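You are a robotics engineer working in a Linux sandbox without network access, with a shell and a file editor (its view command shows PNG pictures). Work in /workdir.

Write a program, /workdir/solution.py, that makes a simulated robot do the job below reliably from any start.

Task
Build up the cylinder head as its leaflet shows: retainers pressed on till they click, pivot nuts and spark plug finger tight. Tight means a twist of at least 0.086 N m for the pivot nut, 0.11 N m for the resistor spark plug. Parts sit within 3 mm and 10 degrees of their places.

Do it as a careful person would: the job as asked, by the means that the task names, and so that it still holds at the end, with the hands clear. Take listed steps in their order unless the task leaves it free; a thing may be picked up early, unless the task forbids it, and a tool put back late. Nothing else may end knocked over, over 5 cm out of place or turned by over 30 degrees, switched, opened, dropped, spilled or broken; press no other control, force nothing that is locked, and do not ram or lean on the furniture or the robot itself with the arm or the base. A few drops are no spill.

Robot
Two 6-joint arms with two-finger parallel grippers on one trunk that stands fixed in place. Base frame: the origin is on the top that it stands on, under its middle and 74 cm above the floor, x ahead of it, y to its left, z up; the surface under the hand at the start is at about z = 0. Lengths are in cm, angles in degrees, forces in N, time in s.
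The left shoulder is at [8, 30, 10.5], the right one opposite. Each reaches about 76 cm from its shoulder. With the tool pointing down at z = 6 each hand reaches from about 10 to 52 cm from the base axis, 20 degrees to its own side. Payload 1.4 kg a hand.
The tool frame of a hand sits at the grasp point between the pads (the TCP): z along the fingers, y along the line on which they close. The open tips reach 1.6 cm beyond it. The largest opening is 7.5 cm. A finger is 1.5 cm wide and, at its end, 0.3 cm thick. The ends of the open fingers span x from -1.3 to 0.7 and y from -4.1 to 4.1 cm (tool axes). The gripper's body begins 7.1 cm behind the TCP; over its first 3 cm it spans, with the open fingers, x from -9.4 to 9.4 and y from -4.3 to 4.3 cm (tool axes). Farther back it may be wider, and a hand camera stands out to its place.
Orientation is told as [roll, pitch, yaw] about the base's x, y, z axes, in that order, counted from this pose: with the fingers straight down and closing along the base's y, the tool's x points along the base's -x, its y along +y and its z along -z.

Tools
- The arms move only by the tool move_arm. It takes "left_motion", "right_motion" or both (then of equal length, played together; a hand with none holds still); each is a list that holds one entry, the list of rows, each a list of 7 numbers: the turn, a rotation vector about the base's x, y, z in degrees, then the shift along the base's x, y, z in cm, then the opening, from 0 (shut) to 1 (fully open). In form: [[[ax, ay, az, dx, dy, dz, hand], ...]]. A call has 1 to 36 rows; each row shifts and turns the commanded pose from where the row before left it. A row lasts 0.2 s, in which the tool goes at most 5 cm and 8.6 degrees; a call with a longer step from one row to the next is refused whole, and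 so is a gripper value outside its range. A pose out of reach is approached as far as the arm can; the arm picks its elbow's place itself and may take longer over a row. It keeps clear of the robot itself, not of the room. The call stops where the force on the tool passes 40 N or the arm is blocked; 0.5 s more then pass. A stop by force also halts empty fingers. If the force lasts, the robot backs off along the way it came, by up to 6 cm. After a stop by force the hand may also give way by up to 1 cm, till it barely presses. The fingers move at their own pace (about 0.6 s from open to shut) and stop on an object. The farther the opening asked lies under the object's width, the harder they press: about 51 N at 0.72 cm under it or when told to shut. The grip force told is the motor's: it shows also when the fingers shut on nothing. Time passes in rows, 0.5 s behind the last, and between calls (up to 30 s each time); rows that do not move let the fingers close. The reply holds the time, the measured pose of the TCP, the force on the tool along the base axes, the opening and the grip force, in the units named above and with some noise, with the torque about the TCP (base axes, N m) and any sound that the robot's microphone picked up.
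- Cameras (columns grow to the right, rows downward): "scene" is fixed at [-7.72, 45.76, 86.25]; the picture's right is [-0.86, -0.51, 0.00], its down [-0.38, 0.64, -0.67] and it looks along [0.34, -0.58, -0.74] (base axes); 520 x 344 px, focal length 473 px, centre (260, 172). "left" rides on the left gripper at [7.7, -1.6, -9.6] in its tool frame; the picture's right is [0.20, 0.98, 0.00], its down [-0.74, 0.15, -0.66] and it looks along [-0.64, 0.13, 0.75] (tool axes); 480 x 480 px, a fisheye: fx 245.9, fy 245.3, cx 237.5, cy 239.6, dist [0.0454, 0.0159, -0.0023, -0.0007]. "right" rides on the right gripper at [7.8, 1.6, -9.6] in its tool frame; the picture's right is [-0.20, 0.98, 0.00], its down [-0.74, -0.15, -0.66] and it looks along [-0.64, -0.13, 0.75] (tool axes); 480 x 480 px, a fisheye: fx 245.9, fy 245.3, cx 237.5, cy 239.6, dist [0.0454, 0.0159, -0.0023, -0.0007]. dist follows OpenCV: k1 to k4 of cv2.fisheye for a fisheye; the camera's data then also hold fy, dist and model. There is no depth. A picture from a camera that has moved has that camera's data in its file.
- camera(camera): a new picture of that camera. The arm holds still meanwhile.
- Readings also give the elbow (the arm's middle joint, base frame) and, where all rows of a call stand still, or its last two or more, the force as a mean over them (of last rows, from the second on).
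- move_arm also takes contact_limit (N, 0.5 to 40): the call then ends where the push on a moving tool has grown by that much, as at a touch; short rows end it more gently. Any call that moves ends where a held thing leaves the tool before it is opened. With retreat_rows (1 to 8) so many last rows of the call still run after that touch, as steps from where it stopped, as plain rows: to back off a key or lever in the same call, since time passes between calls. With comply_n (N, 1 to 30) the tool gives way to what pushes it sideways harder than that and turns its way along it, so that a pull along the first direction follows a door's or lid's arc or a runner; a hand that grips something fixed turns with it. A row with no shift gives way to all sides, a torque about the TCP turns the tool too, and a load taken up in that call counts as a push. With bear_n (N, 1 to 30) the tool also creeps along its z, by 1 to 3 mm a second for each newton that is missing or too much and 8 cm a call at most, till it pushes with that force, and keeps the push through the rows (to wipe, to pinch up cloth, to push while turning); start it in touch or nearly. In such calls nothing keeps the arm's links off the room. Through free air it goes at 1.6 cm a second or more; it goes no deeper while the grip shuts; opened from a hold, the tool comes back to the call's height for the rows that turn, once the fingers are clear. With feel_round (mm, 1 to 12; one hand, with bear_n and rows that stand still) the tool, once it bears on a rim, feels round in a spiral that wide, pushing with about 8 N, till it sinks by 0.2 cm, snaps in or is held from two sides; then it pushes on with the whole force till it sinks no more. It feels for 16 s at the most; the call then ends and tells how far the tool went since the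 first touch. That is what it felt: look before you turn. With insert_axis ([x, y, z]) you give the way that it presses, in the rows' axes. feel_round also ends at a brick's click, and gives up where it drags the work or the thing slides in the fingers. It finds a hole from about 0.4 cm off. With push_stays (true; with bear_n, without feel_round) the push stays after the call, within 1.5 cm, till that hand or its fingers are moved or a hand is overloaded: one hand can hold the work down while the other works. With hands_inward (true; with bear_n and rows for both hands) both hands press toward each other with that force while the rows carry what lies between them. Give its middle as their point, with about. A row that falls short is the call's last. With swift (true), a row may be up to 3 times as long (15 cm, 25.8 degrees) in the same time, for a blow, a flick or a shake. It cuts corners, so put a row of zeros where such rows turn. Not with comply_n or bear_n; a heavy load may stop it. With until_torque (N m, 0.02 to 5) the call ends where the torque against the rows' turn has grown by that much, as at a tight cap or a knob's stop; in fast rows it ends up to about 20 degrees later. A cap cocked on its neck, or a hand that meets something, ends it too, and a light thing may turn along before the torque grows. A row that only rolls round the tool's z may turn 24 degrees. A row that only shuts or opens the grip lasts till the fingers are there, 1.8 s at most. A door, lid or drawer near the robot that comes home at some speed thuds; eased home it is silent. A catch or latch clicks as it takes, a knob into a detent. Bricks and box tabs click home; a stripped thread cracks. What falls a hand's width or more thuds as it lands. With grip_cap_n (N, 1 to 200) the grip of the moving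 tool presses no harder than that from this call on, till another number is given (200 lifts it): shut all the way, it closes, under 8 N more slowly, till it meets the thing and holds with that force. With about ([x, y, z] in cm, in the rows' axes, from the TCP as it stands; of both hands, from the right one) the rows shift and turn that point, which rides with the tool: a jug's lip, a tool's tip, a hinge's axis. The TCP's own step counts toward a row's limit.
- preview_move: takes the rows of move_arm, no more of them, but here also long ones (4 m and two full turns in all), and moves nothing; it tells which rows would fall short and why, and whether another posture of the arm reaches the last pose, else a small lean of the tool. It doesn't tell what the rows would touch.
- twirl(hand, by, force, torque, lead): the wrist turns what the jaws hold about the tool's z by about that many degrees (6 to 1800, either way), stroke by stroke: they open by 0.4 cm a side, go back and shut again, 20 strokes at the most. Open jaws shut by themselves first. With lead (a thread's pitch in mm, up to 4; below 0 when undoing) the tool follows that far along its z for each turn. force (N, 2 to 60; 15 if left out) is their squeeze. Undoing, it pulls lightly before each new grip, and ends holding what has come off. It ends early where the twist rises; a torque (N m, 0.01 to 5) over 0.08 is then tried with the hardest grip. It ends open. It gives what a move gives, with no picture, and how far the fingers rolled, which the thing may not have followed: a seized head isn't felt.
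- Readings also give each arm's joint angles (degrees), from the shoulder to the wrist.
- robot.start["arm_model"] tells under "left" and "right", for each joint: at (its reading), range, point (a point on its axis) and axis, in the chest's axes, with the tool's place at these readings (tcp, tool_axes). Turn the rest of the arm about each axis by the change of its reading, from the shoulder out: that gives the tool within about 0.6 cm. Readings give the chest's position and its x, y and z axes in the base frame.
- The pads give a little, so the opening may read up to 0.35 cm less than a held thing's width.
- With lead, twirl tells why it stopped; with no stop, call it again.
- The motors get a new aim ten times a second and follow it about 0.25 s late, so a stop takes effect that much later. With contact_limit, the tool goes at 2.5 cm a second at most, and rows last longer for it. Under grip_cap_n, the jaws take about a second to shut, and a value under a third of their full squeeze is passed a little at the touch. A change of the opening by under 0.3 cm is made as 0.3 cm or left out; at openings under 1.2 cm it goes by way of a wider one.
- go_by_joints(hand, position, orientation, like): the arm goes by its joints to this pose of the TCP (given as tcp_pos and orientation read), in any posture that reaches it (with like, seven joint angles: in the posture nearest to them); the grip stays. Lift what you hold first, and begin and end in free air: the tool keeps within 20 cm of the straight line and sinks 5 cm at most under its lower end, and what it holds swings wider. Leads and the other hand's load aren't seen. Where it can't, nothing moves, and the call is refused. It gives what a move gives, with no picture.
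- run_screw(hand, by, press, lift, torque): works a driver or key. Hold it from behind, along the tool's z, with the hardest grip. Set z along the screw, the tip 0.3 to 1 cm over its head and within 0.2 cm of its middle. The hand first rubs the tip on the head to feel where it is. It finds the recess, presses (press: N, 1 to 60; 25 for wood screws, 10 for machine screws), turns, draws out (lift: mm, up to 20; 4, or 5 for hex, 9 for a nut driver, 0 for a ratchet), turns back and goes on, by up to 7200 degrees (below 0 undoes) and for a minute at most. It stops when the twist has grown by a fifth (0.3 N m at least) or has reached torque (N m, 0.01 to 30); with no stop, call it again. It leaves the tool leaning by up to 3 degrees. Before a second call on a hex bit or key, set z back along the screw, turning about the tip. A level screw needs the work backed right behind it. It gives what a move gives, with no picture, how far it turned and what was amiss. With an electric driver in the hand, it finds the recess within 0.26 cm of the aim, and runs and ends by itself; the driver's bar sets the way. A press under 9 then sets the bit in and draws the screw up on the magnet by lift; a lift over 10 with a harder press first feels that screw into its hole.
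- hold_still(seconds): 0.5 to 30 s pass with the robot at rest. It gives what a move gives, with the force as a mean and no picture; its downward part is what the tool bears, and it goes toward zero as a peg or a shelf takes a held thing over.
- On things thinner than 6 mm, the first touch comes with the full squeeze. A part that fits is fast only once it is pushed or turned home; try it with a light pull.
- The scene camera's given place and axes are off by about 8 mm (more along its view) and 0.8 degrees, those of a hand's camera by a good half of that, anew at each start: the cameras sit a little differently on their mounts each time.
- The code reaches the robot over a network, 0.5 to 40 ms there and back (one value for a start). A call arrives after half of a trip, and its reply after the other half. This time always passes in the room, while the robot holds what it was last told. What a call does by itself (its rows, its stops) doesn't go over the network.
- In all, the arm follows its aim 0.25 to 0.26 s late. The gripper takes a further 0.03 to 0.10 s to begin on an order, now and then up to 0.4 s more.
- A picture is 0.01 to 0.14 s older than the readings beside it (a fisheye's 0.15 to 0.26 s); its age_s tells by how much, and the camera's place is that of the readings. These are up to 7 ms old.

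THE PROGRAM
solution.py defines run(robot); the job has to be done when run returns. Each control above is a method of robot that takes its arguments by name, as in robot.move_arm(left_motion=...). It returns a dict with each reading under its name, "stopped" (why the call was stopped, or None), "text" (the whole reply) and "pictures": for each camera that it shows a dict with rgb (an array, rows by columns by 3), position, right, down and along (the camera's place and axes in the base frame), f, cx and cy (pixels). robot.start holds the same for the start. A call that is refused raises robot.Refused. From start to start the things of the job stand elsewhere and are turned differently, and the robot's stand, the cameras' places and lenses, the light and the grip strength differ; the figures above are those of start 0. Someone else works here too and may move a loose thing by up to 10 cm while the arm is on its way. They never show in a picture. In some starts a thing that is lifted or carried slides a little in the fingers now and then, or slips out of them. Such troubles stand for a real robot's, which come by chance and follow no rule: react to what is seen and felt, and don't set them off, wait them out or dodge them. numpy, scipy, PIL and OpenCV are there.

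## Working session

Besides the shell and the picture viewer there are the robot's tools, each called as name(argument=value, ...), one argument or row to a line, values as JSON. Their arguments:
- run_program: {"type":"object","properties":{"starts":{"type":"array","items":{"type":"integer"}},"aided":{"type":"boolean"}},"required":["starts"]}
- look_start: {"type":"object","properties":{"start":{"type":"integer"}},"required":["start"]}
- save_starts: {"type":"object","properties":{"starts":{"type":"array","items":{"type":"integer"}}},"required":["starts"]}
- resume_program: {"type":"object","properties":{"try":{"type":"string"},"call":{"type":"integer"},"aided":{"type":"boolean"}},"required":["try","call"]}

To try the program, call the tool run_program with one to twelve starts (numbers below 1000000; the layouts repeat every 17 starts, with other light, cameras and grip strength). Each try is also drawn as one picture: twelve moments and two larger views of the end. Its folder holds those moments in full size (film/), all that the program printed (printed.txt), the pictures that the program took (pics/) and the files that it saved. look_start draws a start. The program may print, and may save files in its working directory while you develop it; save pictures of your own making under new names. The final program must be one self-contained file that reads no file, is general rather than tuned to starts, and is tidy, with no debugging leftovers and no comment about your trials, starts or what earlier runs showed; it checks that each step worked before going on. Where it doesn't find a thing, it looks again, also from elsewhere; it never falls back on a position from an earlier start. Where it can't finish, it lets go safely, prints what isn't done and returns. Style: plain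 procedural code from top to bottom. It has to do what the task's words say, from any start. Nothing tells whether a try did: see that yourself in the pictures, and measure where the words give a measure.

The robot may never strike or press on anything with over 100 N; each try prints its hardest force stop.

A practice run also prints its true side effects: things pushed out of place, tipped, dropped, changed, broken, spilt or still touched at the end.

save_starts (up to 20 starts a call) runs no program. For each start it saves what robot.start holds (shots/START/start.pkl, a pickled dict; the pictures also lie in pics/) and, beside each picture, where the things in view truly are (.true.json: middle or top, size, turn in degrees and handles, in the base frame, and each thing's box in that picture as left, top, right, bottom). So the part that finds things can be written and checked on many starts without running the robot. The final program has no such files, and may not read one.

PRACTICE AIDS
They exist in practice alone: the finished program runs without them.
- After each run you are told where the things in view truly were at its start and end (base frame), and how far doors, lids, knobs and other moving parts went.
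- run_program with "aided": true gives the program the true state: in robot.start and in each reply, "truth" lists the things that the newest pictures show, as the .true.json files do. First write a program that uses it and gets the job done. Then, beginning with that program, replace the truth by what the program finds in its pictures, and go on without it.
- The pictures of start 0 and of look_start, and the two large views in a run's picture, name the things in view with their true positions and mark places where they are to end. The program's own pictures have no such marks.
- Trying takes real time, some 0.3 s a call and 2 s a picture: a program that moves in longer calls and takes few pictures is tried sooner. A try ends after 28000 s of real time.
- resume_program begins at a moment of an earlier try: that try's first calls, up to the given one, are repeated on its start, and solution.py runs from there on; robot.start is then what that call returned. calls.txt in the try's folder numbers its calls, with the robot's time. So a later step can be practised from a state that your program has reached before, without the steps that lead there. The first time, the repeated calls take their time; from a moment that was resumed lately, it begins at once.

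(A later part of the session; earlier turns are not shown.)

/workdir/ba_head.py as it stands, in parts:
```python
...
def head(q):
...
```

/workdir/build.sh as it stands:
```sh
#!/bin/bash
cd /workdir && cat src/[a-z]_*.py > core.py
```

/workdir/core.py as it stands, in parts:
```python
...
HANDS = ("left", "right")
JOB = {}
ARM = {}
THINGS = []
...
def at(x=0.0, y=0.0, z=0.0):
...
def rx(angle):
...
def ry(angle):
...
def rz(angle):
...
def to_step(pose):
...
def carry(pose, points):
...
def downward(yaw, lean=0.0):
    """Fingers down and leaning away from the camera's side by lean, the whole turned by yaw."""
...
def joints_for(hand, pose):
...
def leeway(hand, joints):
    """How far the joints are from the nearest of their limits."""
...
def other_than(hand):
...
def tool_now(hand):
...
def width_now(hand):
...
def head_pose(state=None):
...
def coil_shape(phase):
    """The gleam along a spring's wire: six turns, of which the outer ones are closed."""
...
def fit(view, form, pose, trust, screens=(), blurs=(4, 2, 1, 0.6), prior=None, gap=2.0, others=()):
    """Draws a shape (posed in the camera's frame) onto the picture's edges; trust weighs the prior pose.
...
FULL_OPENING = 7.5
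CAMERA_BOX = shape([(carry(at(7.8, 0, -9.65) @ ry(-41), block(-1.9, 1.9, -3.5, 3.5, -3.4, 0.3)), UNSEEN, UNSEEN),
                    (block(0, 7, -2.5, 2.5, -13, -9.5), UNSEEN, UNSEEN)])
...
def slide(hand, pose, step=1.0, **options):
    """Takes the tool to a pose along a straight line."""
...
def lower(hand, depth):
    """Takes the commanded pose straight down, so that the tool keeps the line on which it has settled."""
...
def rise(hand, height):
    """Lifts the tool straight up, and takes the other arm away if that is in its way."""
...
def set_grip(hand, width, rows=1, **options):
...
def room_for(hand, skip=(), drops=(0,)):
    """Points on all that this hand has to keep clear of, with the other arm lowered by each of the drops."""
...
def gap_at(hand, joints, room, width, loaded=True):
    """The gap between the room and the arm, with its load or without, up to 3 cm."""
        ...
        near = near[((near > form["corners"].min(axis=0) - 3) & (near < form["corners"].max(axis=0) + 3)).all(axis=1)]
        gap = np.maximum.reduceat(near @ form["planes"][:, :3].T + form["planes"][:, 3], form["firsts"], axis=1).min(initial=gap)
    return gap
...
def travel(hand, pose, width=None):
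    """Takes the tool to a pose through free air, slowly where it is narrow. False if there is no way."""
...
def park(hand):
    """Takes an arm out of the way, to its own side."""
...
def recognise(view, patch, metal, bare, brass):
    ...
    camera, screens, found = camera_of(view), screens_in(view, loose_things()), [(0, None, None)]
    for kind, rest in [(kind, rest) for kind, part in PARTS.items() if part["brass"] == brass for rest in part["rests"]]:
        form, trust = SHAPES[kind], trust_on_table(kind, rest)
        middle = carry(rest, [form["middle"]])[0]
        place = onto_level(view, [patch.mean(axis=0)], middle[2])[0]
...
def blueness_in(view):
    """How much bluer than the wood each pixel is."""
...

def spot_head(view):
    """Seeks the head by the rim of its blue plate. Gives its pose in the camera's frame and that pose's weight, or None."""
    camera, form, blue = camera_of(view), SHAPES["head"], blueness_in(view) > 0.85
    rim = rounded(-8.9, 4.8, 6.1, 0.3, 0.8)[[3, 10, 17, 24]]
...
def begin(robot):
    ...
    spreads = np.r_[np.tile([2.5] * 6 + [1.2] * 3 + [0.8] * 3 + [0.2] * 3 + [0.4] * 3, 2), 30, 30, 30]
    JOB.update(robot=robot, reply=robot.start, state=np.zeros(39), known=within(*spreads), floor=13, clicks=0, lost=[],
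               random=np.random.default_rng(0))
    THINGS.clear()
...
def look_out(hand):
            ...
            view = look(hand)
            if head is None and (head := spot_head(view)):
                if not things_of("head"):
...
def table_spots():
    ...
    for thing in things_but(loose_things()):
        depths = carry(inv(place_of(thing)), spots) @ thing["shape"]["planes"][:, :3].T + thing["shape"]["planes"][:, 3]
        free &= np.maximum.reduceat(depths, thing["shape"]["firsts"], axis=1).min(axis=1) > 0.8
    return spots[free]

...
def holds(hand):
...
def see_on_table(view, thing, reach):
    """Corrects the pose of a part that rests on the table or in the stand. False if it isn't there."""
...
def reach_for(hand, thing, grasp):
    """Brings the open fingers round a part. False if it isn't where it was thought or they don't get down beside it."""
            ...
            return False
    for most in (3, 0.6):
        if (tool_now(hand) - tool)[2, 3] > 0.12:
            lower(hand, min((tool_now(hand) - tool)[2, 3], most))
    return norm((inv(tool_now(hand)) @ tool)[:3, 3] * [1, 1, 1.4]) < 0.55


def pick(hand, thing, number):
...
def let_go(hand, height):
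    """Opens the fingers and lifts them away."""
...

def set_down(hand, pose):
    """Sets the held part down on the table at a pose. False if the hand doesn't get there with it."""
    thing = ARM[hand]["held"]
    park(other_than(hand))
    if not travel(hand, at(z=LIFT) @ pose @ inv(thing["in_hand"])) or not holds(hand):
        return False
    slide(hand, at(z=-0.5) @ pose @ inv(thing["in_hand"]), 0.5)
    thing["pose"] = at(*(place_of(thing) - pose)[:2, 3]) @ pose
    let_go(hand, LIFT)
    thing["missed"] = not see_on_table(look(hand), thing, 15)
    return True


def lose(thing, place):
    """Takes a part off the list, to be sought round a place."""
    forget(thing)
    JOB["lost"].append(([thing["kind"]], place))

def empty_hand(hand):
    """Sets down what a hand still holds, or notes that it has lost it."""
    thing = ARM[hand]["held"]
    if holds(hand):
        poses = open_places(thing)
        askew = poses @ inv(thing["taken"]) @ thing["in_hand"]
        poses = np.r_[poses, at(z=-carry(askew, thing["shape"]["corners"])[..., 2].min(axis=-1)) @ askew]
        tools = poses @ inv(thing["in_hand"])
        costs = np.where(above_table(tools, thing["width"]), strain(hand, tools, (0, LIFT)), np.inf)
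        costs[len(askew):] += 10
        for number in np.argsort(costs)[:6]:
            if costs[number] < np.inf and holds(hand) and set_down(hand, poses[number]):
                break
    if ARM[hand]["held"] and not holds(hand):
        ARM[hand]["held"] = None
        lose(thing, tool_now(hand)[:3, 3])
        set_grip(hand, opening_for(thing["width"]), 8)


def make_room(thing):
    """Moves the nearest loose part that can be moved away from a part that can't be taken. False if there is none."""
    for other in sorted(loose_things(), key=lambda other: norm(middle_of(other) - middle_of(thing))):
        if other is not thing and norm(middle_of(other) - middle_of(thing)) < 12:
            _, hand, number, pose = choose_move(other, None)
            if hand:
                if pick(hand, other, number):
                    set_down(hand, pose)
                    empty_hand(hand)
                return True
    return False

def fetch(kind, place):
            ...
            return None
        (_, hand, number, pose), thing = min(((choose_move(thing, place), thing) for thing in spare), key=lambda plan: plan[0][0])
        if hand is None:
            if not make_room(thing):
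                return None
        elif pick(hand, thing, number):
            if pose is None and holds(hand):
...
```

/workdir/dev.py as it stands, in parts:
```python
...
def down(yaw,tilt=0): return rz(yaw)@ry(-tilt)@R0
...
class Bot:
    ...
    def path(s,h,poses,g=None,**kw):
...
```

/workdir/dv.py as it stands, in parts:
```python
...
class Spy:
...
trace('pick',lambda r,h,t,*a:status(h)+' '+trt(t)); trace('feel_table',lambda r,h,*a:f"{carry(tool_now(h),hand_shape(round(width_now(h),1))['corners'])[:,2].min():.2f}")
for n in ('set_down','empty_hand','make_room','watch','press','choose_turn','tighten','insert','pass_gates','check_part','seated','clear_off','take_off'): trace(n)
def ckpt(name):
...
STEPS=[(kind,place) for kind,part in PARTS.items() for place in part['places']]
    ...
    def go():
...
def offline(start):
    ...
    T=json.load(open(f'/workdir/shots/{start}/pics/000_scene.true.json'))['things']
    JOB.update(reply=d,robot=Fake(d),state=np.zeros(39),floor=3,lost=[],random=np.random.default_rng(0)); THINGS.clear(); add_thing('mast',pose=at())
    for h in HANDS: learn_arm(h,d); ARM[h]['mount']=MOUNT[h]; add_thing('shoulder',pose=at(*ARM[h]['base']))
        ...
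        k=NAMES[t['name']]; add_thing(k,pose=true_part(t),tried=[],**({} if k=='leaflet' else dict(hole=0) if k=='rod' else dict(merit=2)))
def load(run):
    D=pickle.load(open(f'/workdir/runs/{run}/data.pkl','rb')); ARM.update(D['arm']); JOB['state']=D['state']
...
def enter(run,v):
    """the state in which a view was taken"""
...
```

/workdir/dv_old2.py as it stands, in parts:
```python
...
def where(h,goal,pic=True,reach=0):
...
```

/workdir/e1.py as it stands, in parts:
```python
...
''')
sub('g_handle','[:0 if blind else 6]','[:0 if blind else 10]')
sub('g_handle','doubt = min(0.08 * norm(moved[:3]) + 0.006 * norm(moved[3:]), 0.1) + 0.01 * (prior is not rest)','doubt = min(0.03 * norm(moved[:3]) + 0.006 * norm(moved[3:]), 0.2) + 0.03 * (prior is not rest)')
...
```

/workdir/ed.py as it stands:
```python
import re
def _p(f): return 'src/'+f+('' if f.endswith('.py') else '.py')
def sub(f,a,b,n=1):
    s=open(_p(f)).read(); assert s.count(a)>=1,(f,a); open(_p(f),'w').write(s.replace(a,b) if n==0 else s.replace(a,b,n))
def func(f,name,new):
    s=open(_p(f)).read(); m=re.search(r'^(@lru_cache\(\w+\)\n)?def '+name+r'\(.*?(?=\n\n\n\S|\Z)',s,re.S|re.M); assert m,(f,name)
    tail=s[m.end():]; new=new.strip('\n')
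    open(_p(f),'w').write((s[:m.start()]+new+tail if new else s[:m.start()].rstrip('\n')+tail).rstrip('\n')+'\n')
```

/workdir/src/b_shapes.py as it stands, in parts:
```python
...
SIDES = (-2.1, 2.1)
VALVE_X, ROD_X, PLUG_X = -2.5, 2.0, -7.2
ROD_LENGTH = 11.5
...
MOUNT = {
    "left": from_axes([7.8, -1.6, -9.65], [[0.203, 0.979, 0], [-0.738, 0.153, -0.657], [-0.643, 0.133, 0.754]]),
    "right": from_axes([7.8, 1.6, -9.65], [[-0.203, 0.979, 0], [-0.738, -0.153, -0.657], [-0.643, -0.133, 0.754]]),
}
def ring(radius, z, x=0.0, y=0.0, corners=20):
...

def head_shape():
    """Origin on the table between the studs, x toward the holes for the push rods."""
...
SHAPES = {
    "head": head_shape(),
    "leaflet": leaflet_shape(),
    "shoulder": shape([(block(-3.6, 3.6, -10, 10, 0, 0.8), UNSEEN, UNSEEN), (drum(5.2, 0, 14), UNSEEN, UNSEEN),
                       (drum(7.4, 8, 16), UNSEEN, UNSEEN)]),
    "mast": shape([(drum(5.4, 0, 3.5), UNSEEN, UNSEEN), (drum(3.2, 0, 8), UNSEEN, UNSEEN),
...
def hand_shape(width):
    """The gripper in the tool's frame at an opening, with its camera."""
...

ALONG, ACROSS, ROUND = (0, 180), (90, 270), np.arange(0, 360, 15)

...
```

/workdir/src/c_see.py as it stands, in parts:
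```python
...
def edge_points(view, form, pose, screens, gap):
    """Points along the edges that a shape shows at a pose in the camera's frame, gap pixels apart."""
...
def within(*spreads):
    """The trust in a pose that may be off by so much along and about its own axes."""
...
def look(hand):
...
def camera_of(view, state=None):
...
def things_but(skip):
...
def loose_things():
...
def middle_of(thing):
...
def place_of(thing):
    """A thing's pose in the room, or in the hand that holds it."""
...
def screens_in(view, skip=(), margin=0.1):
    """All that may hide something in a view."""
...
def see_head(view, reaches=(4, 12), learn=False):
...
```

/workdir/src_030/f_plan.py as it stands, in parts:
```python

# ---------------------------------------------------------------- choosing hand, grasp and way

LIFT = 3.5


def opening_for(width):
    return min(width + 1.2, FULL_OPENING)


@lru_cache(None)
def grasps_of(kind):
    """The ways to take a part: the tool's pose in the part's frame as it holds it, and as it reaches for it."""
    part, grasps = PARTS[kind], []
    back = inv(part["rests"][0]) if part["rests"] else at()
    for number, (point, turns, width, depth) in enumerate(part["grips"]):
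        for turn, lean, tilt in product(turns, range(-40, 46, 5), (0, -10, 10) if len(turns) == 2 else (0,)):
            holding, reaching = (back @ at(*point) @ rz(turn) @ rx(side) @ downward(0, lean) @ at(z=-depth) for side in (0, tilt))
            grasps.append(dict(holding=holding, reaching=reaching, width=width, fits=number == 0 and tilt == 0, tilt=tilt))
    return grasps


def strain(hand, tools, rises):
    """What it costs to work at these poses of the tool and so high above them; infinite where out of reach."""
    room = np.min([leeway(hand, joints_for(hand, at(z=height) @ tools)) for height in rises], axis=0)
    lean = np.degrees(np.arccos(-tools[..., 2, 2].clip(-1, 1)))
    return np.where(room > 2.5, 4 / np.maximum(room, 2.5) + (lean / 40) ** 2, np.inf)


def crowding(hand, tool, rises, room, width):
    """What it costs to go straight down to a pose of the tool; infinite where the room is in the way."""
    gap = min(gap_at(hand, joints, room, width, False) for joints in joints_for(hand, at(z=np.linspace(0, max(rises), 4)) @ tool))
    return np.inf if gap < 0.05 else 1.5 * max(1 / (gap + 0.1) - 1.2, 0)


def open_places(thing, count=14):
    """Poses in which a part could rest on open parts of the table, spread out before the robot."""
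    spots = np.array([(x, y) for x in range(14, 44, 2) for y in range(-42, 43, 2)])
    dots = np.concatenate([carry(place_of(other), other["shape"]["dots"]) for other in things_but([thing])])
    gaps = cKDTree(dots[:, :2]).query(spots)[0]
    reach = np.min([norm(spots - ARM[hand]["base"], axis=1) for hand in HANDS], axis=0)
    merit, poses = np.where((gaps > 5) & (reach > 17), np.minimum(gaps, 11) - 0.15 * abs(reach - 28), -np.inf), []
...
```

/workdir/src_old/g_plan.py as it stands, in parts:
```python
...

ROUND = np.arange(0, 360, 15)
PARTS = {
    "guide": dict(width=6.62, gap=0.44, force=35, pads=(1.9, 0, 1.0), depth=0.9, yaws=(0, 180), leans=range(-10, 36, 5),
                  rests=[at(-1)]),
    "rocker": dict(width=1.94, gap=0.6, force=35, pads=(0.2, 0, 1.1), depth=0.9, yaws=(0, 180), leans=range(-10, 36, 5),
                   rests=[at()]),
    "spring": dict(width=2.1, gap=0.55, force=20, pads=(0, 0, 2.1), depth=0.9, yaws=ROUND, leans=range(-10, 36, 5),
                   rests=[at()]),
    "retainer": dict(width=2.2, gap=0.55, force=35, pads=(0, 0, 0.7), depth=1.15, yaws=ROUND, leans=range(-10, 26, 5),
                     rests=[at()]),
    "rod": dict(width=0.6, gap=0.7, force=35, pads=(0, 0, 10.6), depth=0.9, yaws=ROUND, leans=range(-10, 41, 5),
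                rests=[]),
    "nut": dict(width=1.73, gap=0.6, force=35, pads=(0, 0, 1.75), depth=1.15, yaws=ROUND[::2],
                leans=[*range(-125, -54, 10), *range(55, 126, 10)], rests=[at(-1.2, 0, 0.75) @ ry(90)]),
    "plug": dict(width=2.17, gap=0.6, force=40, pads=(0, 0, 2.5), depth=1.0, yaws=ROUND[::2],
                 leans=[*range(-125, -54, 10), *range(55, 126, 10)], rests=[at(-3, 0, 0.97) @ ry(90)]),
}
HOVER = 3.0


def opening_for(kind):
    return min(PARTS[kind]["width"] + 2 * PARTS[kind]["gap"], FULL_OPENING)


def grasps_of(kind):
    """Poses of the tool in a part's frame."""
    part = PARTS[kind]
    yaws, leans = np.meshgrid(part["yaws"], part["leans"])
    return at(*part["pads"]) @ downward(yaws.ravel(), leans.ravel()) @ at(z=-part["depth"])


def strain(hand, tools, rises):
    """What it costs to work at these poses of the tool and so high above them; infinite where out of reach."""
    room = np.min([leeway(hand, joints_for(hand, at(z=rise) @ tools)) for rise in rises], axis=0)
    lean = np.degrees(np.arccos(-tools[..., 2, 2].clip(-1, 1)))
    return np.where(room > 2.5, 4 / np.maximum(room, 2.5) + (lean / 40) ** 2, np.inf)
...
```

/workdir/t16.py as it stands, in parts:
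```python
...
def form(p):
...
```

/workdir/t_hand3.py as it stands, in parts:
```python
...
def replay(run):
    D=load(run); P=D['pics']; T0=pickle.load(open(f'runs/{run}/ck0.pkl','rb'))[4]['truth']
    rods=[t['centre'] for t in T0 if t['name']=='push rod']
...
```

```bash
cd /workdir && cp -r src src_031 && cat > e2.py <<'EOF'
from ed import *
s=open('src/b_shapes.py').read()
s=s[:s.index('ALONG, ACROSS, ROUND')]+'''ROUND = np.arange(0, 360, 15)
X_AXIS, Y_AXIS, Z_AXIS = np.eye(3)[:, None]
RADIAL = ring(1, 0, corners=24)[:12]

# rests: how a part lies on the table, and how else it may lie after a fall. grips: where the pads meet it, the lines
# on which they may close, the width and how far the pads' point lies beyond the tool's; the first grip is the one to
# fit it with. gates: the heights at which it may catch on its way down. seat: the height at which it is let go.
PARTS = {
    "guide": dict(name="push rod guide", brass=True, places=[(0, 0)], turns=[0], force=35,
                  rests=[at(), at(z=1.61) @ rx(180), at(z=3.035) @ ry(90), at(z=3.31) @ rx(90), at(z=3.31) @ rx(-90)],
                  grips=[((1.9, 0, 1), Y_AXIS, 6.62, 0.9)] + [((2, y, 1.1), X_AXIS, 2.1, 0.9) for y in (-2.2, 0, 2.2)],
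                  gates=(13.95, 12.35, 9.05), seat=8.45),
    "spring": dict(name="valve spring", brass=False, places=[(VALVE_X, y) for y in SIDES], turns=ROUND, force=20,
                   rests=[at(), at(z=1.1) @ ry(90)], grips=[((0, 0, 2.1), RADIAL, 2.1, 0.9)],
                   gates=(12.3, 9.1), seat=8.45, length=3),
    "retainer": dict(name="spring retainer", brass=True, places=[(VALVE_X, y) for y in SIDES], turns=ROUND, force=35,
                     rests=[at(), at(z=0.9) @ rx(180)], grips=[((0, 0, 0.7), RADIAL, 2.2, 1.15)],
                     gates=(12.3, 11.8), seat=11.2),
    "rod": dict(name="push rod", brass=False, places=[(ROD_X, y) for y in SIDES], turns=ROUND, force=35,
                rests=[at(z=0.3) @ ry(90)], grips=[((0, 0, 10.6), RADIAL, 0.6, 0.9), ((0, 0, 6.5), Y_AXIS, 0.6, 0.9)],
                gates=(10.05, 8.42, 4.6), seat=3.8, length=ROD_LENGTH),
    "rocker": dict(name="rocker arm", brass=False, places=[(0, y) for y in SIDES], turns=[0], force=35,
                   rests=[at(), at(z=1.69) @ rx(180), at(z=0.91) @ rx(90), at(z=0.91) @ rx(-90)],
                   grips=[((0.2, 0, 1.1), Y_AXIS, 1.94, 0.9), ((1.7, 0, 0.75), Y_AXIS, 1.8, 0.9),
                          ((-1.5, 0, 0.7), Y_AXIS, 1.8, 0.9), ((-0.1, 0, 0.7), X_AXIS, 5.95, 0.9)],
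                   gates=(13.8, 12.75), seat=12.1),
    "nut": dict(name="pivot nut", brass=True, places=[(0, y) for y in SIDES], turns=ROUND, force=35,
                rests=[at(z=0.75) @ ry(90), at(), at(z=2.36) @ rx(180)],
                grips=[((0, 0, 1.75), RADIAL, 1.73, 1.15), ((0, 0, 1.18), Z_AXIS, 2.36, 1.15)],
                gates=(14.0,), seat=13.5, hexagon=1.85, tight=12.8, twist=0.14),
    "plug": dict(name="spark plug", brass=False, places=[(PLUG_X, 0)], turns=ROUND, force=35,
                 rests=[at(z=0.97) @ ry(90)], grips=[((0, 0, 2.5), Y_AXIS, 2.17, 1.0), ((0, 0, 4.4), Y_AXIS, 1.3, 1.0)],
                 gates=(8.42,), seat=7.8, hexagon=2.6, tight=7.3, twist=0.18),
}
'''
open('src/b_shapes.py','w').write(s)

sub('b_shapes','def head_shape():','''def distances_to(form, points):
    """About how far each point is outside a shape; below zero inside it."""
    depths = points @ form["planes"][:, :3].T + form["planes"][:, 3]
    return np.maximum.reduceat(depths, form["firsts"], axis=1).min(axis=1)


def head_shape():''')
sub('d_move','''np.maximum.reduceat(near @ form["planes"][:, :3].T + form["planes"][:, 3], form["firsts"], axis=1).min(initial=gap)''','distances_to(form, near).min(initial=gap)')
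sub('e_survey','''        depths = carry(inv(place_of(thing)), spots) @ thing["shape"]["planes"][:, :3].T + thing["shape"]["planes"][:, 3]
        free &= np.maximum.reduceat(depths, thing["shape"]["firsts"], axis=1).min(axis=1) > 0.8
''','''        free &= distances_to(thing["shape"], carry(inv(place_of(thing)), spots)) > 0.8
''')

open('src/f_plan.py','w').write('''

# ---------------------------------------------------------------- choosing hand, grasp and way

LIFT = 3.5


def opening_for(width):
    return min(width + 1.2, FULL_OPENING)


def pads_point(lean, depth, height):
    """The point of the pads, in the tool's frame, that is to meet a point at a height over the table."""
    point, corner = np.array([0, 0, depth]), np.array([0.6 if lean > 0 else -0.6, 0, 1.46])
    return corner + (point - corner) * min(1, (height - 0.01) / (downward(0, lean)[2, :3] @ (point - corner)))


@lru_cache(None)
def grasps_of(kind):
    """The ways to take a part: the tool's pose in the part's frame as it holds it, and as it reaches for it.

    A hand that reaches askew turns the part as the fingers close.
    """
    part, grasps = PARTS[kind], []
    for rest, (number, (point, axes, width, depth)) in product(part["rests"] + [at()] * (kind == "rod"), enumerate(part["grips"])):
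        point, level = carry(rest, [point])[0], [axis for axis in axes @ rest[:3, :3].T if abs(axis[2]) < 0.1]
        turns = [np.degrees(np.arctan2(axis[1], axis[0])) + side for axis in level for side in (-90, 90)]
        skews = list(product((0, -10, 10), (0, -15, 15))) if len(turns) == 2 and kind != "rod" else [(0, 0)]
        for turn, lean, (tilt, twist) in product(turns, range(-40, 46, 5), skews):
            holding, reaching = (inv(rest) @ at(*point) @ rz(turn) @ skew @ downward(0, lean) @ at(*-pads_point(lean, depth, point[2]))
                                 for skew in (at(), rz(twist) @ rx(tilt)))
            if distances_to(hand_shape(opening_for(width)), carry(inv(reaching), SHAPES[kind]["dots"])).min() > 0:
                grasps.append(dict(holding=holding, reaching=reaching, width=width, fits=number == tilt == twist == 0,
                                   skew=0.2 * (abs(tilt) + abs(twist))))
    return grasps


def strain(hand, tools, rises):
    """What it costs to work at these poses of the tool and so high above them; infinite where out of reach."""
    room = np.min([leeway(hand, joints_for(hand, at(z=height) @ tools)) for height in rises], axis=0)
    lean = np.degrees(np.arccos(-tools[..., 2, 2].clip(-1, 1)))
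    camera_below = (-tools[..., 2, :3] @ MOUNT[hand][:3, 3]).clip(0)
    return np.where(room > 2.5, 4 / np.maximum(room, 2.5) + (lean / 40) ** 2 + 0.6 * camera_below, np.inf)


def crowding(hand, tool, rises, room, width):
    """What it costs to go straight down to a pose of the tool; infinite where the room is in the way."""
    gap = min(gap_at(hand, joints, room, width, False) for joints in joints_for(hand, at(z=np.linspace(0, max(rises), 4)) @ tool))
    return np.inf if gap < 0.05 else 1.5 * max(1 / (gap + 0.1) - 1.2, 0)


def open_places(thing, count=14):
    """Places on open parts of the table, spread out before the robot, each with every turn."""
    spots = np.array([(x, y) for x in range(14, 48, 2) for y in range(-42, 43, 2)])
    dots = np.concatenate([carry(place_of(other), other["shape"]["dots"]) for other in things_but([thing])])
    gaps = cKDTree(dots[:, :2]).query(spots)[0] - max(thing["shape"]["radius"] - 4, 0)
    reach = np.min([norm(spots - ARM[hand]["base"], axis=1) for hand in HANDS], axis=0)
    merit, poses = np.where((gaps > 5) & (reach > 17), np.minimum(gaps, 11) - 0.15 * abs(reach - 28), -np.inf), []
    for _ in range(count):
        if merit.max() > -np.inf:
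            spot = spots[merit.argmax()]
            merit[norm(spots - spot, axis=1) < 7] = -np.inf
            poses += list(at(*spot) @ rz(ROUND[::2]))
    return np.array(poses).reshape(-1, 4, 4)


def centred(kind, poses):
    """The same poses of a part, with its middle over the origin."""
    middles = carry(poses, [SHAPES[kind]["middle"]])[..., 0, :]
    return at(-middles[..., 0], -middles[..., 1]) @ poses


def headroom(tools, width):
    """By how much the hand may sink from these poses: the fingers to the table, all else to a little over it."""
    corners = np.r_[hand_shape(round(opening_for(width), 1))["corners"], CAMERA_BOX["corners"]]
    return (tools[..., 2, :3] @ corners.T + tools[..., 2, 3:] - 0.8 * (corners[:, 2] < -3)).min(axis=-1)


def above_table(tools, widths):
    """Whether the hand is level enough and clear of the table at each of these poses."""
    tilts = abs(tools[..., 2, 1])
    clear = (tilts < 0.2) & (tools[..., 2, 2] < -0.6)
    for width in set(widths):
        chosen = clear & (widths == width)
        clear[chosen] = headroom(tools[chosen], width) > -0.01 - 2 * tilts[chosen].clip(0, 0.1)
    return clear


def seats_at(kind, place):
    return at(*place, PARTS[kind]["seat"]) @ rz(PARTS[kind]["turns"])


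def taking_costs(thing):
    """What each grasp of a part, where it is, costs each hand, but for what is in the way."""
    grasps = grasps_of(thing["kind"])
    tools, widths, skews = (np.array([grasp[key] for grasp in grasps]) for key in ("reaching", "width", "skew"))
    tools = thing["pose"] @ tools
    costs = np.where(above_table(tools, widths), [strain(hand, tools, (0, LIFT + 1)) + skews for hand in HANDS], np.inf)
    for hand, tool in thing["tried"]:
        costs[HANDS.index(hand)] += 1.5 * np.exp(-(norm(tools[:, :3, :3] - tool[:3, :3], axis=(1, 2)) / 0.5) ** 2)
    return costs


def choose_move(thing, place):
    """The first of the fewest and easiest moves that bring a part to its place on the head.

    Gives the cost of all moves, the hand, the grasp and where to set the part down (None: on the head).
    """
    kind, part, first = thing["kind"], PARTS[thing["kind"]], taking_costs(thing)
    seats, entry = head_pose() @ seats_at(kind, place), part["gates"][0] - part["seat"] + 0.6
    poses = np.r_[thing["pose"][None], seats, open_places(thing) @ centred(kind, part["rests"][0])]
    on_head = np.isin(np.arange(len(poses)), 1 + np.arange(len(seats)))
    useful = np.isfinite(first).any(axis=0) | [grasp["fits"] for grasp in grasps_of(kind)]
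    grasps = [grasp for grasp, wanted in zip(grasps_of(kind), useful) if wanted]
    holding, widths, fits, skews = (np.array([grasp[key] for grasp in grasps]) for key in ("holding", "width", "fits", "skew"))
    tools = poses[:, None] @ holding
    usable = np.where(on_head[:, None], fits, above_table(tools[-1], widths))
    costs, heights = np.full((len(poses), 2, len(grasps)), np.inf), {False: (0, LIFT + 1), True: (0, entry, entry + 1.5)}
    for (side, hand), (goal, rises) in product(enumerate(HANDS), heights.items()):
        chosen = usable & (on_head == goal)[:, None]
        costs[:, side][chosen] = strain(hand, tools[chosen], rises)
    costs += skews
    costs[0], tools[0] = first[:, useful], [thing["pose"] @ grasp["reaching"] for grasp in grasps]
    costs, checked = (costs + 0.3 * ~fits).reshape(len(poses), -1), set()
    rooms = [room_for(hand, [thing], drops=()) for hand in HANDS]
    while True:
        ahead, steps = np.where(on_head, 0, np.inf), []
        for _ in range(4):
            arrive = costs + ahead[:, None]
            leave = costs + arrive.min(axis=0) + 4
            steps.append((leave.argmin(axis=1), arrive.argmin(axis=0)))
            ahead = np.where(on_head, 0, leave.min(axis=1))
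        if ahead[0] == np.inf:
            return np.inf, None, None, None
        node, route = 0, []
        for grasp_from, node_with in steps[::-1]:
            if not on_head[node]:
                route += [(node, grasp_from[node]), (node_with[grasp_from[node]], grasp_from[node])]
                node = route[-1][0]
        if checked.issuperset(route):
            node, number = route[1]
            return ahead[0], HANDS[number // len(grasps)], grasps[number % len(grasps)], None if on_head[node] else poses[node]
        for node, number in set(route) - checked:
            side, grasp = divmod(number, len(grasps))
            costs[node, number] += crowding(HANDS[side], tools[node, grasp], heights[on_head[node]], rooms[side], opening_for(widths[grasp]))
            checked.add((node, number))


def askew(kind, poses):
    """How far these poses of a part are tilted from its usual rest."""
    return np.degrees(abs(np.arccos(poses[..., 2, 2].clip(-1, 1)) - np.arccos(PARTS[kind]["rests"][0][2, 2])))


def releases(kind, in_hand, width):
    """The lowest poses in which a held part can be let go over the origin, for each lean of the tool, and their costs."""
    poses = centred(kind, downward(0, np.arange(-55, 71, 5)) @ in_hand)
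    poses = at(z=-carry(poses, SHAPES[kind]["corners"])[..., 2].min(axis=-1)) @ poses
    falls = (-headroom(poses @ inv(in_hand), width)).clip(0)
    return at(z=falls) @ poses, np.where(falls < 3.2, askew(kind, poses) / 4 + falls, np.inf)


def choose_clearing(thing):
    """The hand and the grasp with which a part is best taken, to be laid down in its usual rest. Both None if there is none."""
    grasps, costs = grasps_of(thing["kind"]), taking_costs(thing)
    for number in np.flatnonzero(np.isfinite(costs).any(axis=0)):
        costs[:, number] += releases(thing["kind"], inv(grasps[number]["holding"]), grasps[number]["width"])[1].min()
    rooms, best = [room_for(hand, [thing], drops=()) for hand in HANDS], (np.inf, None, None)
    for side, number in zip(*np.unravel_index(np.argsort(costs, axis=None), costs.shape)):
        if costs[side, number] < best[0]:
            tool, opening = thing["pose"] @ grasps[number]["reaching"], opening_for(grasps[number]["width"])
            cost = costs[side, number] + crowding(HANDS[side], tool, (0, LIFT + 1), rooms[side], opening)
            if cost < best[0]:
                best = cost, HANDS[side], grasps[number]
    return best[1:]
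''')

func('g_handle','pick','''
def pick(hand, thing, grasp):
    """Takes a part with a grasp and lifts it. False if the fingers don't get hold of it."""
    arm, opening, lift = ARM[hand], opening_for(grasp["width"]), LIFT + ("hole" in thing)
    thing["tried"].append((hand, thing["pose"] @ grasp["reaching"]))
    park(other_than(hand))
    if not travel(hand, at(z=LIFT) @ thing["pose"] @ grasp["reaching"], opening):
        return False
    if reach_for(hand, thing, grasp):
        set_grip(hand, 0, 4, grip_cap_n=PARTS[thing["kind"]]["force"])
        if abs(width_now(hand) + 0.12 - grasp["width"]) < 0.35:
            offset = (inv(tool_now(hand)) @ thing["pose"] - inv(grasp["reaching"]))[:3, 3]
            gripped = at(*offset * [1, 0, 1]) @ inv(grasp["holding"])
            thing.update(in_hand=gripped, gripped=gripped, taken=gripped, width=grasp["width"], tried=[], level=0)
            thing.pop("hole", None)
            thing.setdefault("merit", 2)
            arm["held"] = thing
            rise(hand, lift)
            return True
        set_grip(hand, opening, 2)
    rise(hand, max(0, (at(z=LIFT) @ thing["pose"] @ grasp["reaching"] - tool_now(hand))[2, 3]))
    return False
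''')
func('g_handle','set_down','''
def set_down(hand, pose):
    """Lets the held part go at a pose on the table or just over it. False if the hand doesn't get there with it."""
    thing = ARM[hand]["held"]
    park(other_than(hand))
    if not travel(hand, at(z=LIFT) @ pose @ inv(thing["in_hand"])) or not holds(hand):
        return False
    slide(hand, at(z=-0.5) @ pose @ inv(thing["in_hand"]), 0.5)
    fall = carry(pose, thing["shape"]["corners"])[:, 2].min()
    thing["pose"] = at(*(place_of(thing) - pose)[:2, 3]) @ pose
    let_go(hand, LIFT)
    if fall > 0.3 or askew(thing["kind"], pose) > 4 or not see_on_table(look(hand), thing, 15):
        JOB["fallen"].add(thing["kind"])
        lose(thing, middle_of(thing))
    return True
''')
func('g_handle','empty_hand','''
def empty_hand(hand):
    """Lays down what a hand still holds, or notes that it has lost it."""
    thing = ARM[hand]["held"]
    if holds(hand):
        poses, costs = releases(thing["kind"], thing["in_hand"], thing["width"])
        poses, room = open_places(thing)[:, None] @ poses, room_for(hand, drops=())
        costs = costs + strain(hand, poses @ inv(thing["in_hand"]), (0, LIFT))
        poses = poses.reshape(-1, 4, 4)[np.argsort(costs, axis=None)[:min(np.isfinite(costs).sum(), 150)]]
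        roomy = [pose for pose in poses if crowding(hand, pose @ inv(thing["in_hand"]), (0, LIFT), room, opening_for(thing["width"])) == 0]
        for pose in roomy[:6]:
            if not holds(hand) or set_down(hand, pose):
                break
    if ARM[hand]["held"] and not holds(hand):
        ARM[hand]["held"] = None
        JOB["fallen"].add(thing["kind"])
        lose(thing, tool_now(hand)[:3, 3])
        set_grip(hand, opening_for(thing["width"]), 8)
''')
func('g_handle','make_room','''
def make_room(thing):
    """Lays a part that can't be fitted from where it is in the open, or else the nearest loose one. False if none can be taken."""
    for other in sorted(loose_things(), key=lambda other: norm(middle_of(other) - middle_of(thing))):
        hand, grasp = choose_clearing(other) if norm(middle_of(other) - middle_of(thing)) < 12 else (None, None)
        if hand:
            pick(hand, other, grasp)
            empty_hand(hand)
            return True
    return False
''')
sub('g_handle','''        (_, hand, number, pose), thing = min(((choose_move(thing, place), thing) for thing in spare), key=lambda plan: plan[0][0])
''','''        plans = [(*choose_move(thing, place), thing, thing["pose"]) for thing in spare]
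        for thing in [thing for thing in spare if "length" in PARTS[kind] and abs(thing["pose"][2, 2]) < 0.5]:
            thing["pose"] = thing["pose"] @ at(z=PARTS[kind]["length"]) @ rx(180)
            plans.append((*choose_move(thing, place), thing, thing["pose"]))
        _, hand, grasp, pose, thing, thing["pose"] = min(plans, key=lambda plan: plan[0])
''')
sub('g_handle','elif pick(hand, thing, number):','elif pick(hand, thing, grasp):')
sub('g_handle','''    for most in (3, 0.6):
        if (tool_now(hand) - tool)[2, 3] > 0.12:
            lower(hand, min((tool_now(hand) - tool)[2, 3], most))
''','''    for most in (3, 0.6):
        if (tool_now(hand) - tool)[2, 3] > 0.12:
            lower(hand, min((tool_now(hand) - tool)[2, 3], most))
    if (tool @ inv(grasp["reaching"]) @ at(*thing["shape"]["middle"]))[2, 3] < 0.4 + thing.get("level", 0):
        lower(hand, 0.5)
''') if False else None
sub('e_survey','floor=13, clicks=0, lost=[],\n               random','floor=13, clicks=0, lost=[],\n               fallen=set(), random')
sub('e_find','''    for kind, rest in [(kind, rest) for kind, part in PARTS.items() if part["brass"] == brass for rest in part["rests"]]:
''','''    for kind, rest in [(kind, rest) for kind, part in PARTS.items() if part["brass"] == brass
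                       for rest in part["rests"][:None if kind in JOB["fallen"] else kind != "rod"]]:
''')
EOF
python e2.py && ./build.sh && sed -i 's/g=grasps_of(thing\[.kind.\]); g=g\[r\[2\]%len(g)\];/g=r[2];/; s/tilt {g.get(.tilt.)}/skew {g["skew"]}/; s/floor=3,lost=\[\],/floor=3,lost=[],fallen=set(),/' dv.py && sed -i "s/{g\[\"skew\"\]}/{g['skew']}/" dv.py && export OMP_NUM_THREADS=1 && python - <<'EOF'
from dv import *
for k in PARTS:
    t=time.time(); g=grasps_of(k); print(k,len(g),sum(x['fits'] for x in g),round(time.time()-t,1))
EOF
python t_plan.py 8
```

```text
guide 2411 108 1.0
spring 756 468 0.1
retainer 864 864 0.1
rod 540 468 0.1
rocker 3162 72 0.6
nut 1512 900 0.2
plug 591 36 0.1
start 8 [37. -4.  0.] 18
   guide [41. 10.] ['12.9 left lean 30 skew 0.0 w 6.62'] 1.3
   spring [47. 19.] ['5.4 left lean 25 skew 0.0 w 2.1'] 0.9
   spring [ 45. -13.] ['5.0 right lean 20 skew 0.0 w 2.1'] 0.5
   retainer [37. 19.] ['5.3 left lean 25 skew 0.0 w 2.2'] 1.4
   retainer [30. 13.] ['5.1 left lean 20 skew 0.0 w 2.2'] 2.5
   rod [ 41. -20.] ['5.5 right lean 25 skew 0.0 w 0.6'] 0.2
   rod [ 41. -24.] ['5.5 right lean 30 skew 0.0 w 0.6'] 0.1
   rocker [23.  7.] ['5.0 right lean 20 skew 0.0 w 1.94'] 1.0
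   rocker [47. -4.] ['17.4 right lean 20 skew 3.0 w 5.95', '5.2 right lean 25 skew 0.0 w 1.94'] 1.3
   nut [ 33. -14.] ['7.4 right lean 30 skew 0.0 w 1.73'] 0.7
   nut [ 21. -16.] ['6.9 left lean 40 skew 0.0 w 1.73'] 0.4
   plug [41.  7.] ['6.8 right lean 45 skew 0.0 w 2.17'] 0.3
```

```bash
cd /workdir && cat > e3.py <<'EOF'
from ed import *
sub('f_plan','''        skews = list(product((0, -10, 10), (0, -15, 15))) if len(turns) == 2 and kind != "rod" else [(0, 0)]
''','''        skews = list(product((0, -10, 10), (0, -15, 15) if width < 2.3 else (0,))) if len(turns) == 2 and width > 1 else [(0, 0)]
''')
sub('f_plan','''                                   skew=0.2 * (abs(tilt) + abs(twist))))''','''                                   skew=0.2 * (abs(tilt) + abs(twist)), low=point[2] < 0.5))''')
sub('g_handle','''            lower(hand, min((tool_now(hand) - tool)[2, 3], most))
''','''            lower(hand, min((tool_now(hand) - tool)[2, 3], most))
    if grasp["low"]:
        lower(hand, 0.6)
''')
EOF
python e3.py && ./build.sh && export OMP_NUM_THREADS=1 && python t_plan.py 8 | grep "47. -4"; cat t_seen.py; grep -n -m12 "" runs/030_start37/log.txt; grep -h "see_seated" runs/030_start*/log.txt | awk '{print $4,$5}' | head -0; grep -h "see_seated" runs/030_start3[2-5]/log.txt | sed 's/T\[.*//' | awk '{$1="";$2="";print}' | sort -k2,2 | cut -c1-90 | head -70
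```

```text
   rocker [47. -4.] ['18.0 right lean 20 skew 3.0 w 1.94', '5.2 right lean 25 skew 0.0 w 1.94'] 1.4
"""t_seen.py RUN x y: crops of the survey views that show a spot"""
from dv import *
run=sys.argv[1]; p=np.array([[float(sys.argv[2]),float(sys.argv[3]),.8]]); D=load(run); I=[]
for v in D['pics']:
    if 'next_view' in v['tag'] or 'calibrate_arm' in v['tag']:
        enter(run,v); JOB['state']=D['state']; s=sharpness(v,p)[0]
        if s>.15 and len(I)<16:
            c=to_pixels(v,carry(inv(camera_of(v)),p))[0].astype(int).clip(60,420)
            bare,col=colours_on_table(v,loose_things()); m=metal_in(col,False)
            im=v['rgb'][:,:,::-1].copy(); im2=im.copy(); im2[m]=(0,0,255); im2[~bare]//=3
            im=np.vstack([cv2.resize(x[c[1]-60:c[1]+60,c[0]-60:c[0]+60],(200,200)) for x in(im,im2)])
            res=[recognise(v,pt,m,bare,False)[:2] for pt in patches(m&bare,12) if norm(onto_level(v,[pt.mean(0)],.8)[0]-p[0])<4]
            print(v['call'],v['hand'],round(s,2),[(round(float(a),2),b) for a,b in res])
            cv2.putText(im,f"{v['call']}",(3,14),0,.45,(0,255,255),1); I.append(im)
I+=[0*I[0]]*(-len(I)%8); cv2.imwrite('v/a.png',np.vstack([np.hstack(I[k:k+8]) for k in range(0,len(I),8)]))
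1:[41] find_head -> None [27.41 -9.59 -0.94] [array([ 54.16, -13.12])] T[54.2, -12.2, 13.3] y-97.0 t0 z[0.0, 26.5] (7s)
2:[41] empty_hand left -> None  
3:[41] empty_hand right -> None  
4:Not done: push rod guide, valve spring, valve spring, spring retainer, spring retainer, push rod, push rod, rocker arm, rocker arm, pivot nut, pivot nut, spark plug
5:END calls 42 pics 19 t 75.4 cpu 7
  left guide False -> ([-0.04 0.02 0.08 -0.55 1.96 0.18],0.79)
  left guide True -> ([-0.03 -0. -0.06 -0.19 1.09 0.23],0.77)
  left guide True -> ([-0.04 -0. 0.03 0.36 1.73 0.12],0.76)
  right guide False -> ([-0.01 -0.05 -0.01 0.06 2.18 -0.43],0.82)
  left nut False -> ([ 0.02 -0.01 -0.22 0.52 -0.33 -6.71],0.79)
  left nut False -> ([ 0.06 -0.01 -0.28 0.25 1.03 4.73],0.80)
  left nut False -> ([ 0.13 -0.05 -0.3 2.2 0.02 0.64],0.78)
  left nut False -> ([-0.01 0.01 -0.22 1.93 0.86 2.2 ],0.78)
  left nut True -> ([-0.03 -0.01 -0.13 -0.52 0.22 2.33],0.70)
  right nut False -> ([ 0.01 -0.08 -0.09 -1.45 -1.58 -14.19],0.69)
  right nut False -> ([ 0.04 0.06 -0.26 -1.64 -0.67 -9.51],0.70)
  right nut False -> ([ 0.07 -0. -0.27 -0.4 1.23 -4.56],0.70)
  right nut False -> ([ 0.07 -0.03 -0.17 0.96 5.07 -3.11],0.75)
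  right nut False -> ([ 0.21 0.02 -0.17 0.55 0.69 -3.76],0.77)
  right nut False -> ([ 0.36 -0.02 -0.16 0.26 3.69 -11.7 ],0.74)
  right nut False -> ([-0.08 -0.1 -0.15 -0.22 1.66 8.99],0.69)
  right nut True -> ([ 0.04 -0.01 -0.17 -0.03 1.24 2.18],0.71)
  right nut True -> ([ 0.15 0.06 -0.16 2.76 -4.15 4.07],0.74)
  right nut True -> ([-0.03 -0.07 -0.14 0.31 1.42 -3.37],0.72)
  right nut True -> ([-0.07 -0.03 -0.19 0.57 0.45 -4.77],0.66)
  left plug False -> ([ 0.04 0.03 -0.13 0.39 -0.27 -0.85],0.36)
  left plug False -> ([ 0.06 -0.07 -0.08 -2.1 -3.34 -0.54],0.40)
  left plug False -> ([ 0.07 -0.04 -0.2 -0.73 -0.26 -3.41],0.56)
  left plug False -> ([-0.02 0.01 -0.06 0.29 0.16 1.73],0.55)
  right plug False -> ([ 0.02 -0.01 -0.04 0.06 -0.42 -0.68],0.48)
  right plug False -> ([ 0.03 -0.01 -0.11 0.13 -1.86 0.22],0.25)
  right plug False -> ([ 0.05 0.02 -0.01 0.88 -0.7 6.52],0.63)
  right plug False -> ([ 0.14 -0.02 -0.13 -0.19 -4.04 1. ],0.58)
  left retainer False -> ([ 0.05 0. -0.14 -0.05 1.34 -1.39],0.79)
  left retainer False -> ([-0.01 -0.01 -0.07 1.18 -0.28 0.25],0.76)
  left retainer False -> ([-0.01 0.07 0.05 -0.78 -1.67 -1.46],0.79)
  left retainer True -> ([ 0.01 -0.01 -0.11 3.08 -1.45 -1.86],0.77)
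  left retainer True -> ([-0.01 0.02 -0.08 0.59 -1.54 -1.53],0.75)
  left retainer True -> ([-0.03 0. -0.09 -4.27 0.48 1.1 ],0.76)
  right retainer False -> ([ 0.03 -0.03 -0.07 3.38 -0.9 -3.95],0.78)
  right retainer False -> ([ 0.04 0.06 -0.12 0.95 -1.01 -3.18],0.73)
  left rocker True -> ([-0.01 -0.04 -0.11 -0.43 0.73 -0.58],0.68)
  left rocker True -> ([-0.08 -0.05 -0.07 -2.56 -0.04 0.34],0.66)
  left rocker True -> ([-0.1 -0.03 -0.06 -0.32 -0.05 0.44],0.70)
  left rocker True -> ([-0.12 -0.02 -0.18 0.09 1.22 0.64],0.66)
  right rocker True -> ([ 0.02 -0.03 -0.19 -0.57 -0.04 0.37],0.71)
  right rocker True -> ([ 0.05 -0.02 -0.22 1.39 0.13 0.33],0.66)
  right rocker True -> ([ 0.08 -0.04 -0.16 2.64 -0.57 -0.31],0.69)
  right rocker True -> ([-0.06 -0.01 -0.08 1.28 -0.45 0.69],0.66)
  left rod False -> ([-0.01 0.01 -0.05 0.01 -1.38 -0.9 ],0.81)
  left rod False -> ([-0.02 -0. -0.05 -0.36 -1.22 0.14],0.86)
  left rod True -> ([ 0.01 -0. -0.19 0.56 0.26 0.27],0.75)
  left rod True -> ([-0.03 0.01 -0.11 0.21 -0.4 -0.16],0.80)
  right rod False -> ([-0.01 -0.01 -0.02 -0.36 -0.85 0.38],0.65)
  right rod False -> ([-0.01 -0.03 -0.07 0.52 -1.01 -0.11],0.74)
  right rod False -> ([-0.01 0. -0.09 0.46 -1.13 0.93],0.70)
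  right rod False -> ([-0.02 -0.01 -0.05 0.86 -1.3 0.33],0.74)
  left spring False -> ([-0.08 0.25 -0.05 4.83 1.36 -2.22],0.76)
  left spring True -> ([-0.06 -0.03 0.11 0.82 0.14 3.18],0.72)
  left spring True -> ([-0.11 -0.01 0.15 1.82 -0.47 1.97],0.67)
  left spring True -> ([-0.11 0.13 0.18 0.51 -0.97 0.18],0.69)
  left spring True -> ([-0.14 0.04 0.16 2.56 -0.24 2.64],0.63)
  right spring False -> ([-0.09 0.01 0.11 0.85 0.72 3.26],0.68)
  right spring True -> ([ 0.04 -0.05 0.11 0.71 -1.43 -1.04],0.67)
  right spring True -> ([ 0.08 -0.07 0.11 -0.11 -2.21 1.11],0.69)
```

```bash
cd /workdir && cat > t_seat.py <<'EOF'
from dv import *
import glob,collections
def one(run):
    D=load(run); P=D['pics']; out=[]; JOB['fallen']=set()
    for i,v in enumerate(P):
        if not v['tag'].endswith('see_seated') or P[i-1]['tag']==v['tag']: continue
        hand=v['hand']; side=P[i+1] if i+1<len(P) and P[i+1]['tag']==v['tag'] else None
        if side: enter(run,side)
        enter(run,v); done=[t for t in THINGS if 'on_head' in t and t['kind']!='head']; n=len(done)
        kind,place=STEPS[n-1]; thing=min([t for t in done if t['kind']==kind],key=lambda t:norm(t['on_head'][:2,3]-place))
        if kind=='spring': thing.pop('detail',0)
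        see_head(v); T=[(True,thing)]
        if n<12 and not v['tag'].startswith('tighten'):
            k,p=STEPS[n]; T.append((False,dict(kind=k,shape=SHAPES[k],on_head=at(z=-2.8*(k=='rod'))@seats_at(k,p)[0])))
        for there,t in T:
            others=[]
            if side:
                link=inv(camera_of(side))@ARM[side['hand']]['head']@inv(ARM[hand]['head'])@camera_of(v); others=[(side,link,screens_in(side,[t]))]
            seat=inv(camera_of(v))@ARM[hand]['head']@t['on_head']; best=None
            for form in ([coil_shape(p) for p in range(0,360,60)] if t['kind']=='spring' else [t['shape']]):
                scr=screens_in(v,[t])
                pose,score,_=fit(v,form,seat,within(.15,.15,.3,3,3,10),scr,(3,2,1,.6),gap=1.5,others=others)
                if best is None or score>best[0]: best=score,pose
            score,pose=best; m=[]
            for w,link,s in [(v,np.eye(4),scr),*others]:
                e=edge_points(w,t['shape'],link@pose,s,1.5); m.append(len(e['pixels']))
            out.append((t['kind'],there,bool(side),score,sum(m),*to_step(inv(seat)@pose)[:3]))
    return out
from multiprocessing import Pool
R=sum(Pool(2).map(one,[r[5:] for a in sys.argv[1:] for r in sorted(glob.glob('runs/'+a)) if os.path.exists(r+'/ck0.pkl')]),[])
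for k in PARTS:
    for there in(True,False):
        X=np.array([r[3:] for r in R if r[0]==k and r[1]==there])
        if len(X): print(k,there,len(X),'score',np.percentile(X[:,0],[0,10,50,90,100]),'pts',X[:,1].min(),'xy',np.percentile(norm(X[:,2:4],axis=1),[50,100]),'z',X[:,4].min().round(2),X[:,4].max().round(2))
EOF
export OMP_NUM_THREADS=1; time python t_seat.py '030_*'
```

```text
guide True 11 score [0.65 0.75 0.79 0.82 0.83] pts 127.0 xy [0.05 0.07] z -0.1 0.08
spring True 21 score [0.5  0.54 0.58 0.66 0.69] pts 48.0 xy [0.33 0.51] z -0.6 0.15
spring False 22 score [0.16 0.19 0.23 0.28 0.33] pts 52.0 xy [0.18 0.46] z -0.59 0.53
retainer True 20 score [0.7  0.74 0.76 0.79 0.81] pts 51.0 xy [0.05 0.15] z -0.14 0.05
retainer False 20 score [0.   0.33 0.46 0.53 0.76] pts 1.0 xy [0.13 0.31] z -0.77 -0.09
rod True 12 score [0.65 0.69 0.73 0.82 0.86] pts 14.0 xy [0.02 0.05] z -0.19 -0.02
rod False 17 score [0.   0.   0.   0.6  0.65] pts 0.0 xy [0.01 0.09] z -0.28 0.15
rocker True 10 score [0.66 0.66 0.68 0.71 0.71] pts 253.0 xy [0.08 0.14] z -0.22 -0.06
rocker False 10 score [0.3  0.35 0.41 0.45 0.48] pts 110.0 xy [0.23 0.39] z -0.68 0.1
nut True 20 score [0.63 0.69 0.73 0.79 0.8 ] pts 78.0 xy [0.08 0.36] z -0.32 -0.09
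nut False 10 score [0.16 0.17 0.31 0.39 0.39] pts 107.0 xy [0.11 0.32] z -0.59 0.54
plug True 8 score [0.38 0.47 0.65 0.76 0.77] pts 95.0 xy [0.06 0.2 ] z -0.22 0.04
plug False 5 score [0.11 0.16 0.25 0.31 0.34] pts 177.0 xy [0.09 0.19] z -0.06 0.39
real	0m19.372s
user	0m33.046s
sys	0m1.415s
```

```bash
cd /workdir && cat > t_spot.py <<'EOF'
from dv import *
import glob
def one(run):
    D=load(run); out=[]; JOB['fallen']=set()
    for v in D['pics']:
        if v['tag']=='look_out':
            enter(run,v); r=[]
            for level in (.85,.65,.5):
                s=core.spot_head(v,level); r.append(0 if s is None else round(float(norm((camera_of(v,D['state'])@s[0]-head_pose(D['state']))[:3,3])),1)+.01)
            out.append((v['hand'][0],r))
    return run,out
from multiprocessing import Pool
for r in Pool(2).map(one,[r[5:] for a in sys.argv[1:] for r in sorted(glob.glob('runs/'+a))]): print(r[0],' '.join(h+''.join('-' if not x else '+' if x<1.5 else 'X' for x in s) for h,s in r[1]))
EOF
python - <<'EOF'
from ed import *
sub('e_find','def spot_head(view):','def spot_head(view, level):')
sub('e_find','blueness_in(view) > 0.85','blueness_in(view) > level')
sub('e_survey','(head := spot_head(view))','(head := spot_head(view, 0.85) or spot_head(view, 0.6))')
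EOF
./build.sh; export OMP_NUM_THREADS=1; time python t_spot.py '030_*'; python t_seen.py 030_start30 40 0 >/dev/null 2>&1; grep -n "plug\|rocker" runs/030_start30/log.txt | head -5; python - <<'EOF'
import pickle
T=pickle.load(open('/workdir/runs/030_start30/ck0.pkl','rb'))[4]['truth']
print([(t['name'],t['centre'],t['yaw']) for t in T if 'plug' in t['name'] or 'rocker' in t['name']])
EOF
```

```text
030_start27 
030_start28 
030_start29 
030_start30 
030_start31 
030_start32 
030_start33 
030_start34 
030_start35 
030_start36 
030_start37 
030_start38 
17:      rocker [ 20.7  -22.65   0.85] 1.63 T[22.2, -22.4, 0.9] y26.0 t0 z[0.0, 1.7]
135:      rocker [ 20.7  -22.65   0.85] 1.63 T[22.2, -22.4, 0.9] y26.0 t0 z[0.0, 1.7]
199:      rocker [ 20.7  -22.65   0.85] 1.63 T[22.2, -22.4, 0.9] y26.0 t0 z[0.0, 1.7]
201:      rocker [ 12.97 -20.28   0.85] 1.64 T[14.6, -19.8, 0.9] y25.0 t0 z[0.0, 1.7]
254:Not done: push rod, push rod, rocker arm, rocker arm, pivot nut, pivot nut, spark plug
[('rocker arm', [14.6, -19.8, 0.9], 25.0), ('rocker arm', [22.2, -22.4, 0.9], 26.0), ('resistor spark plug', [16.9, -15.6, 0.9], 175.0)]
real	0m0.726s
user	0m0.752s
sys	0m0.083s
```

```bash
cd /workdir && sed -i "s/v\['tag'\]=='look_out'/v['tag'].endswith('look_out')/" t_spot.py && sed -i "s/^def load(run):/def load(run):\n    JOB.setdefault('fallen',set())/" dv.py; export OMP_NUM_THREADS=1; time python t_spot.py '030_*'; rm -f v/a.png; python t_seen.py 030_start30 14.5 -18
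```

```text
030_start27 l++- r++-
030_start28 l--+ l--- l+++ r++-
030_start29 l++- l--- r+--
030_start30 l--- l--- l+-+ l--- r++-
030_start31 l++- r++-
030_start32 l++- r++-
030_start33 l++- r++-
030_start34 l++- r++-
030_start35 l++- r++- rXX-
030_start36 l+-- r++- r---
030_start37 l+-- r--- r--- r--- r--- r--- r--- r-++ r--- r---
030_start38 l++- l--- r++-
35 right 0.47 [(1.0, 'plug')]
48 right 1.0 [(0.75, 'plug')]
63 right 0.68 [(0.86, 'plug')]
69 left 1.0 [(0.84, 'rocker')]
94 right 0.96 [(0.92, 'rocker')]
130 right 0.6 [(0.93, 'rocker')]
138 right 1.0 [(0.66, 'rocker')]
real	0m34.169s
user	0m57.961s
sys	0m0.602s
```

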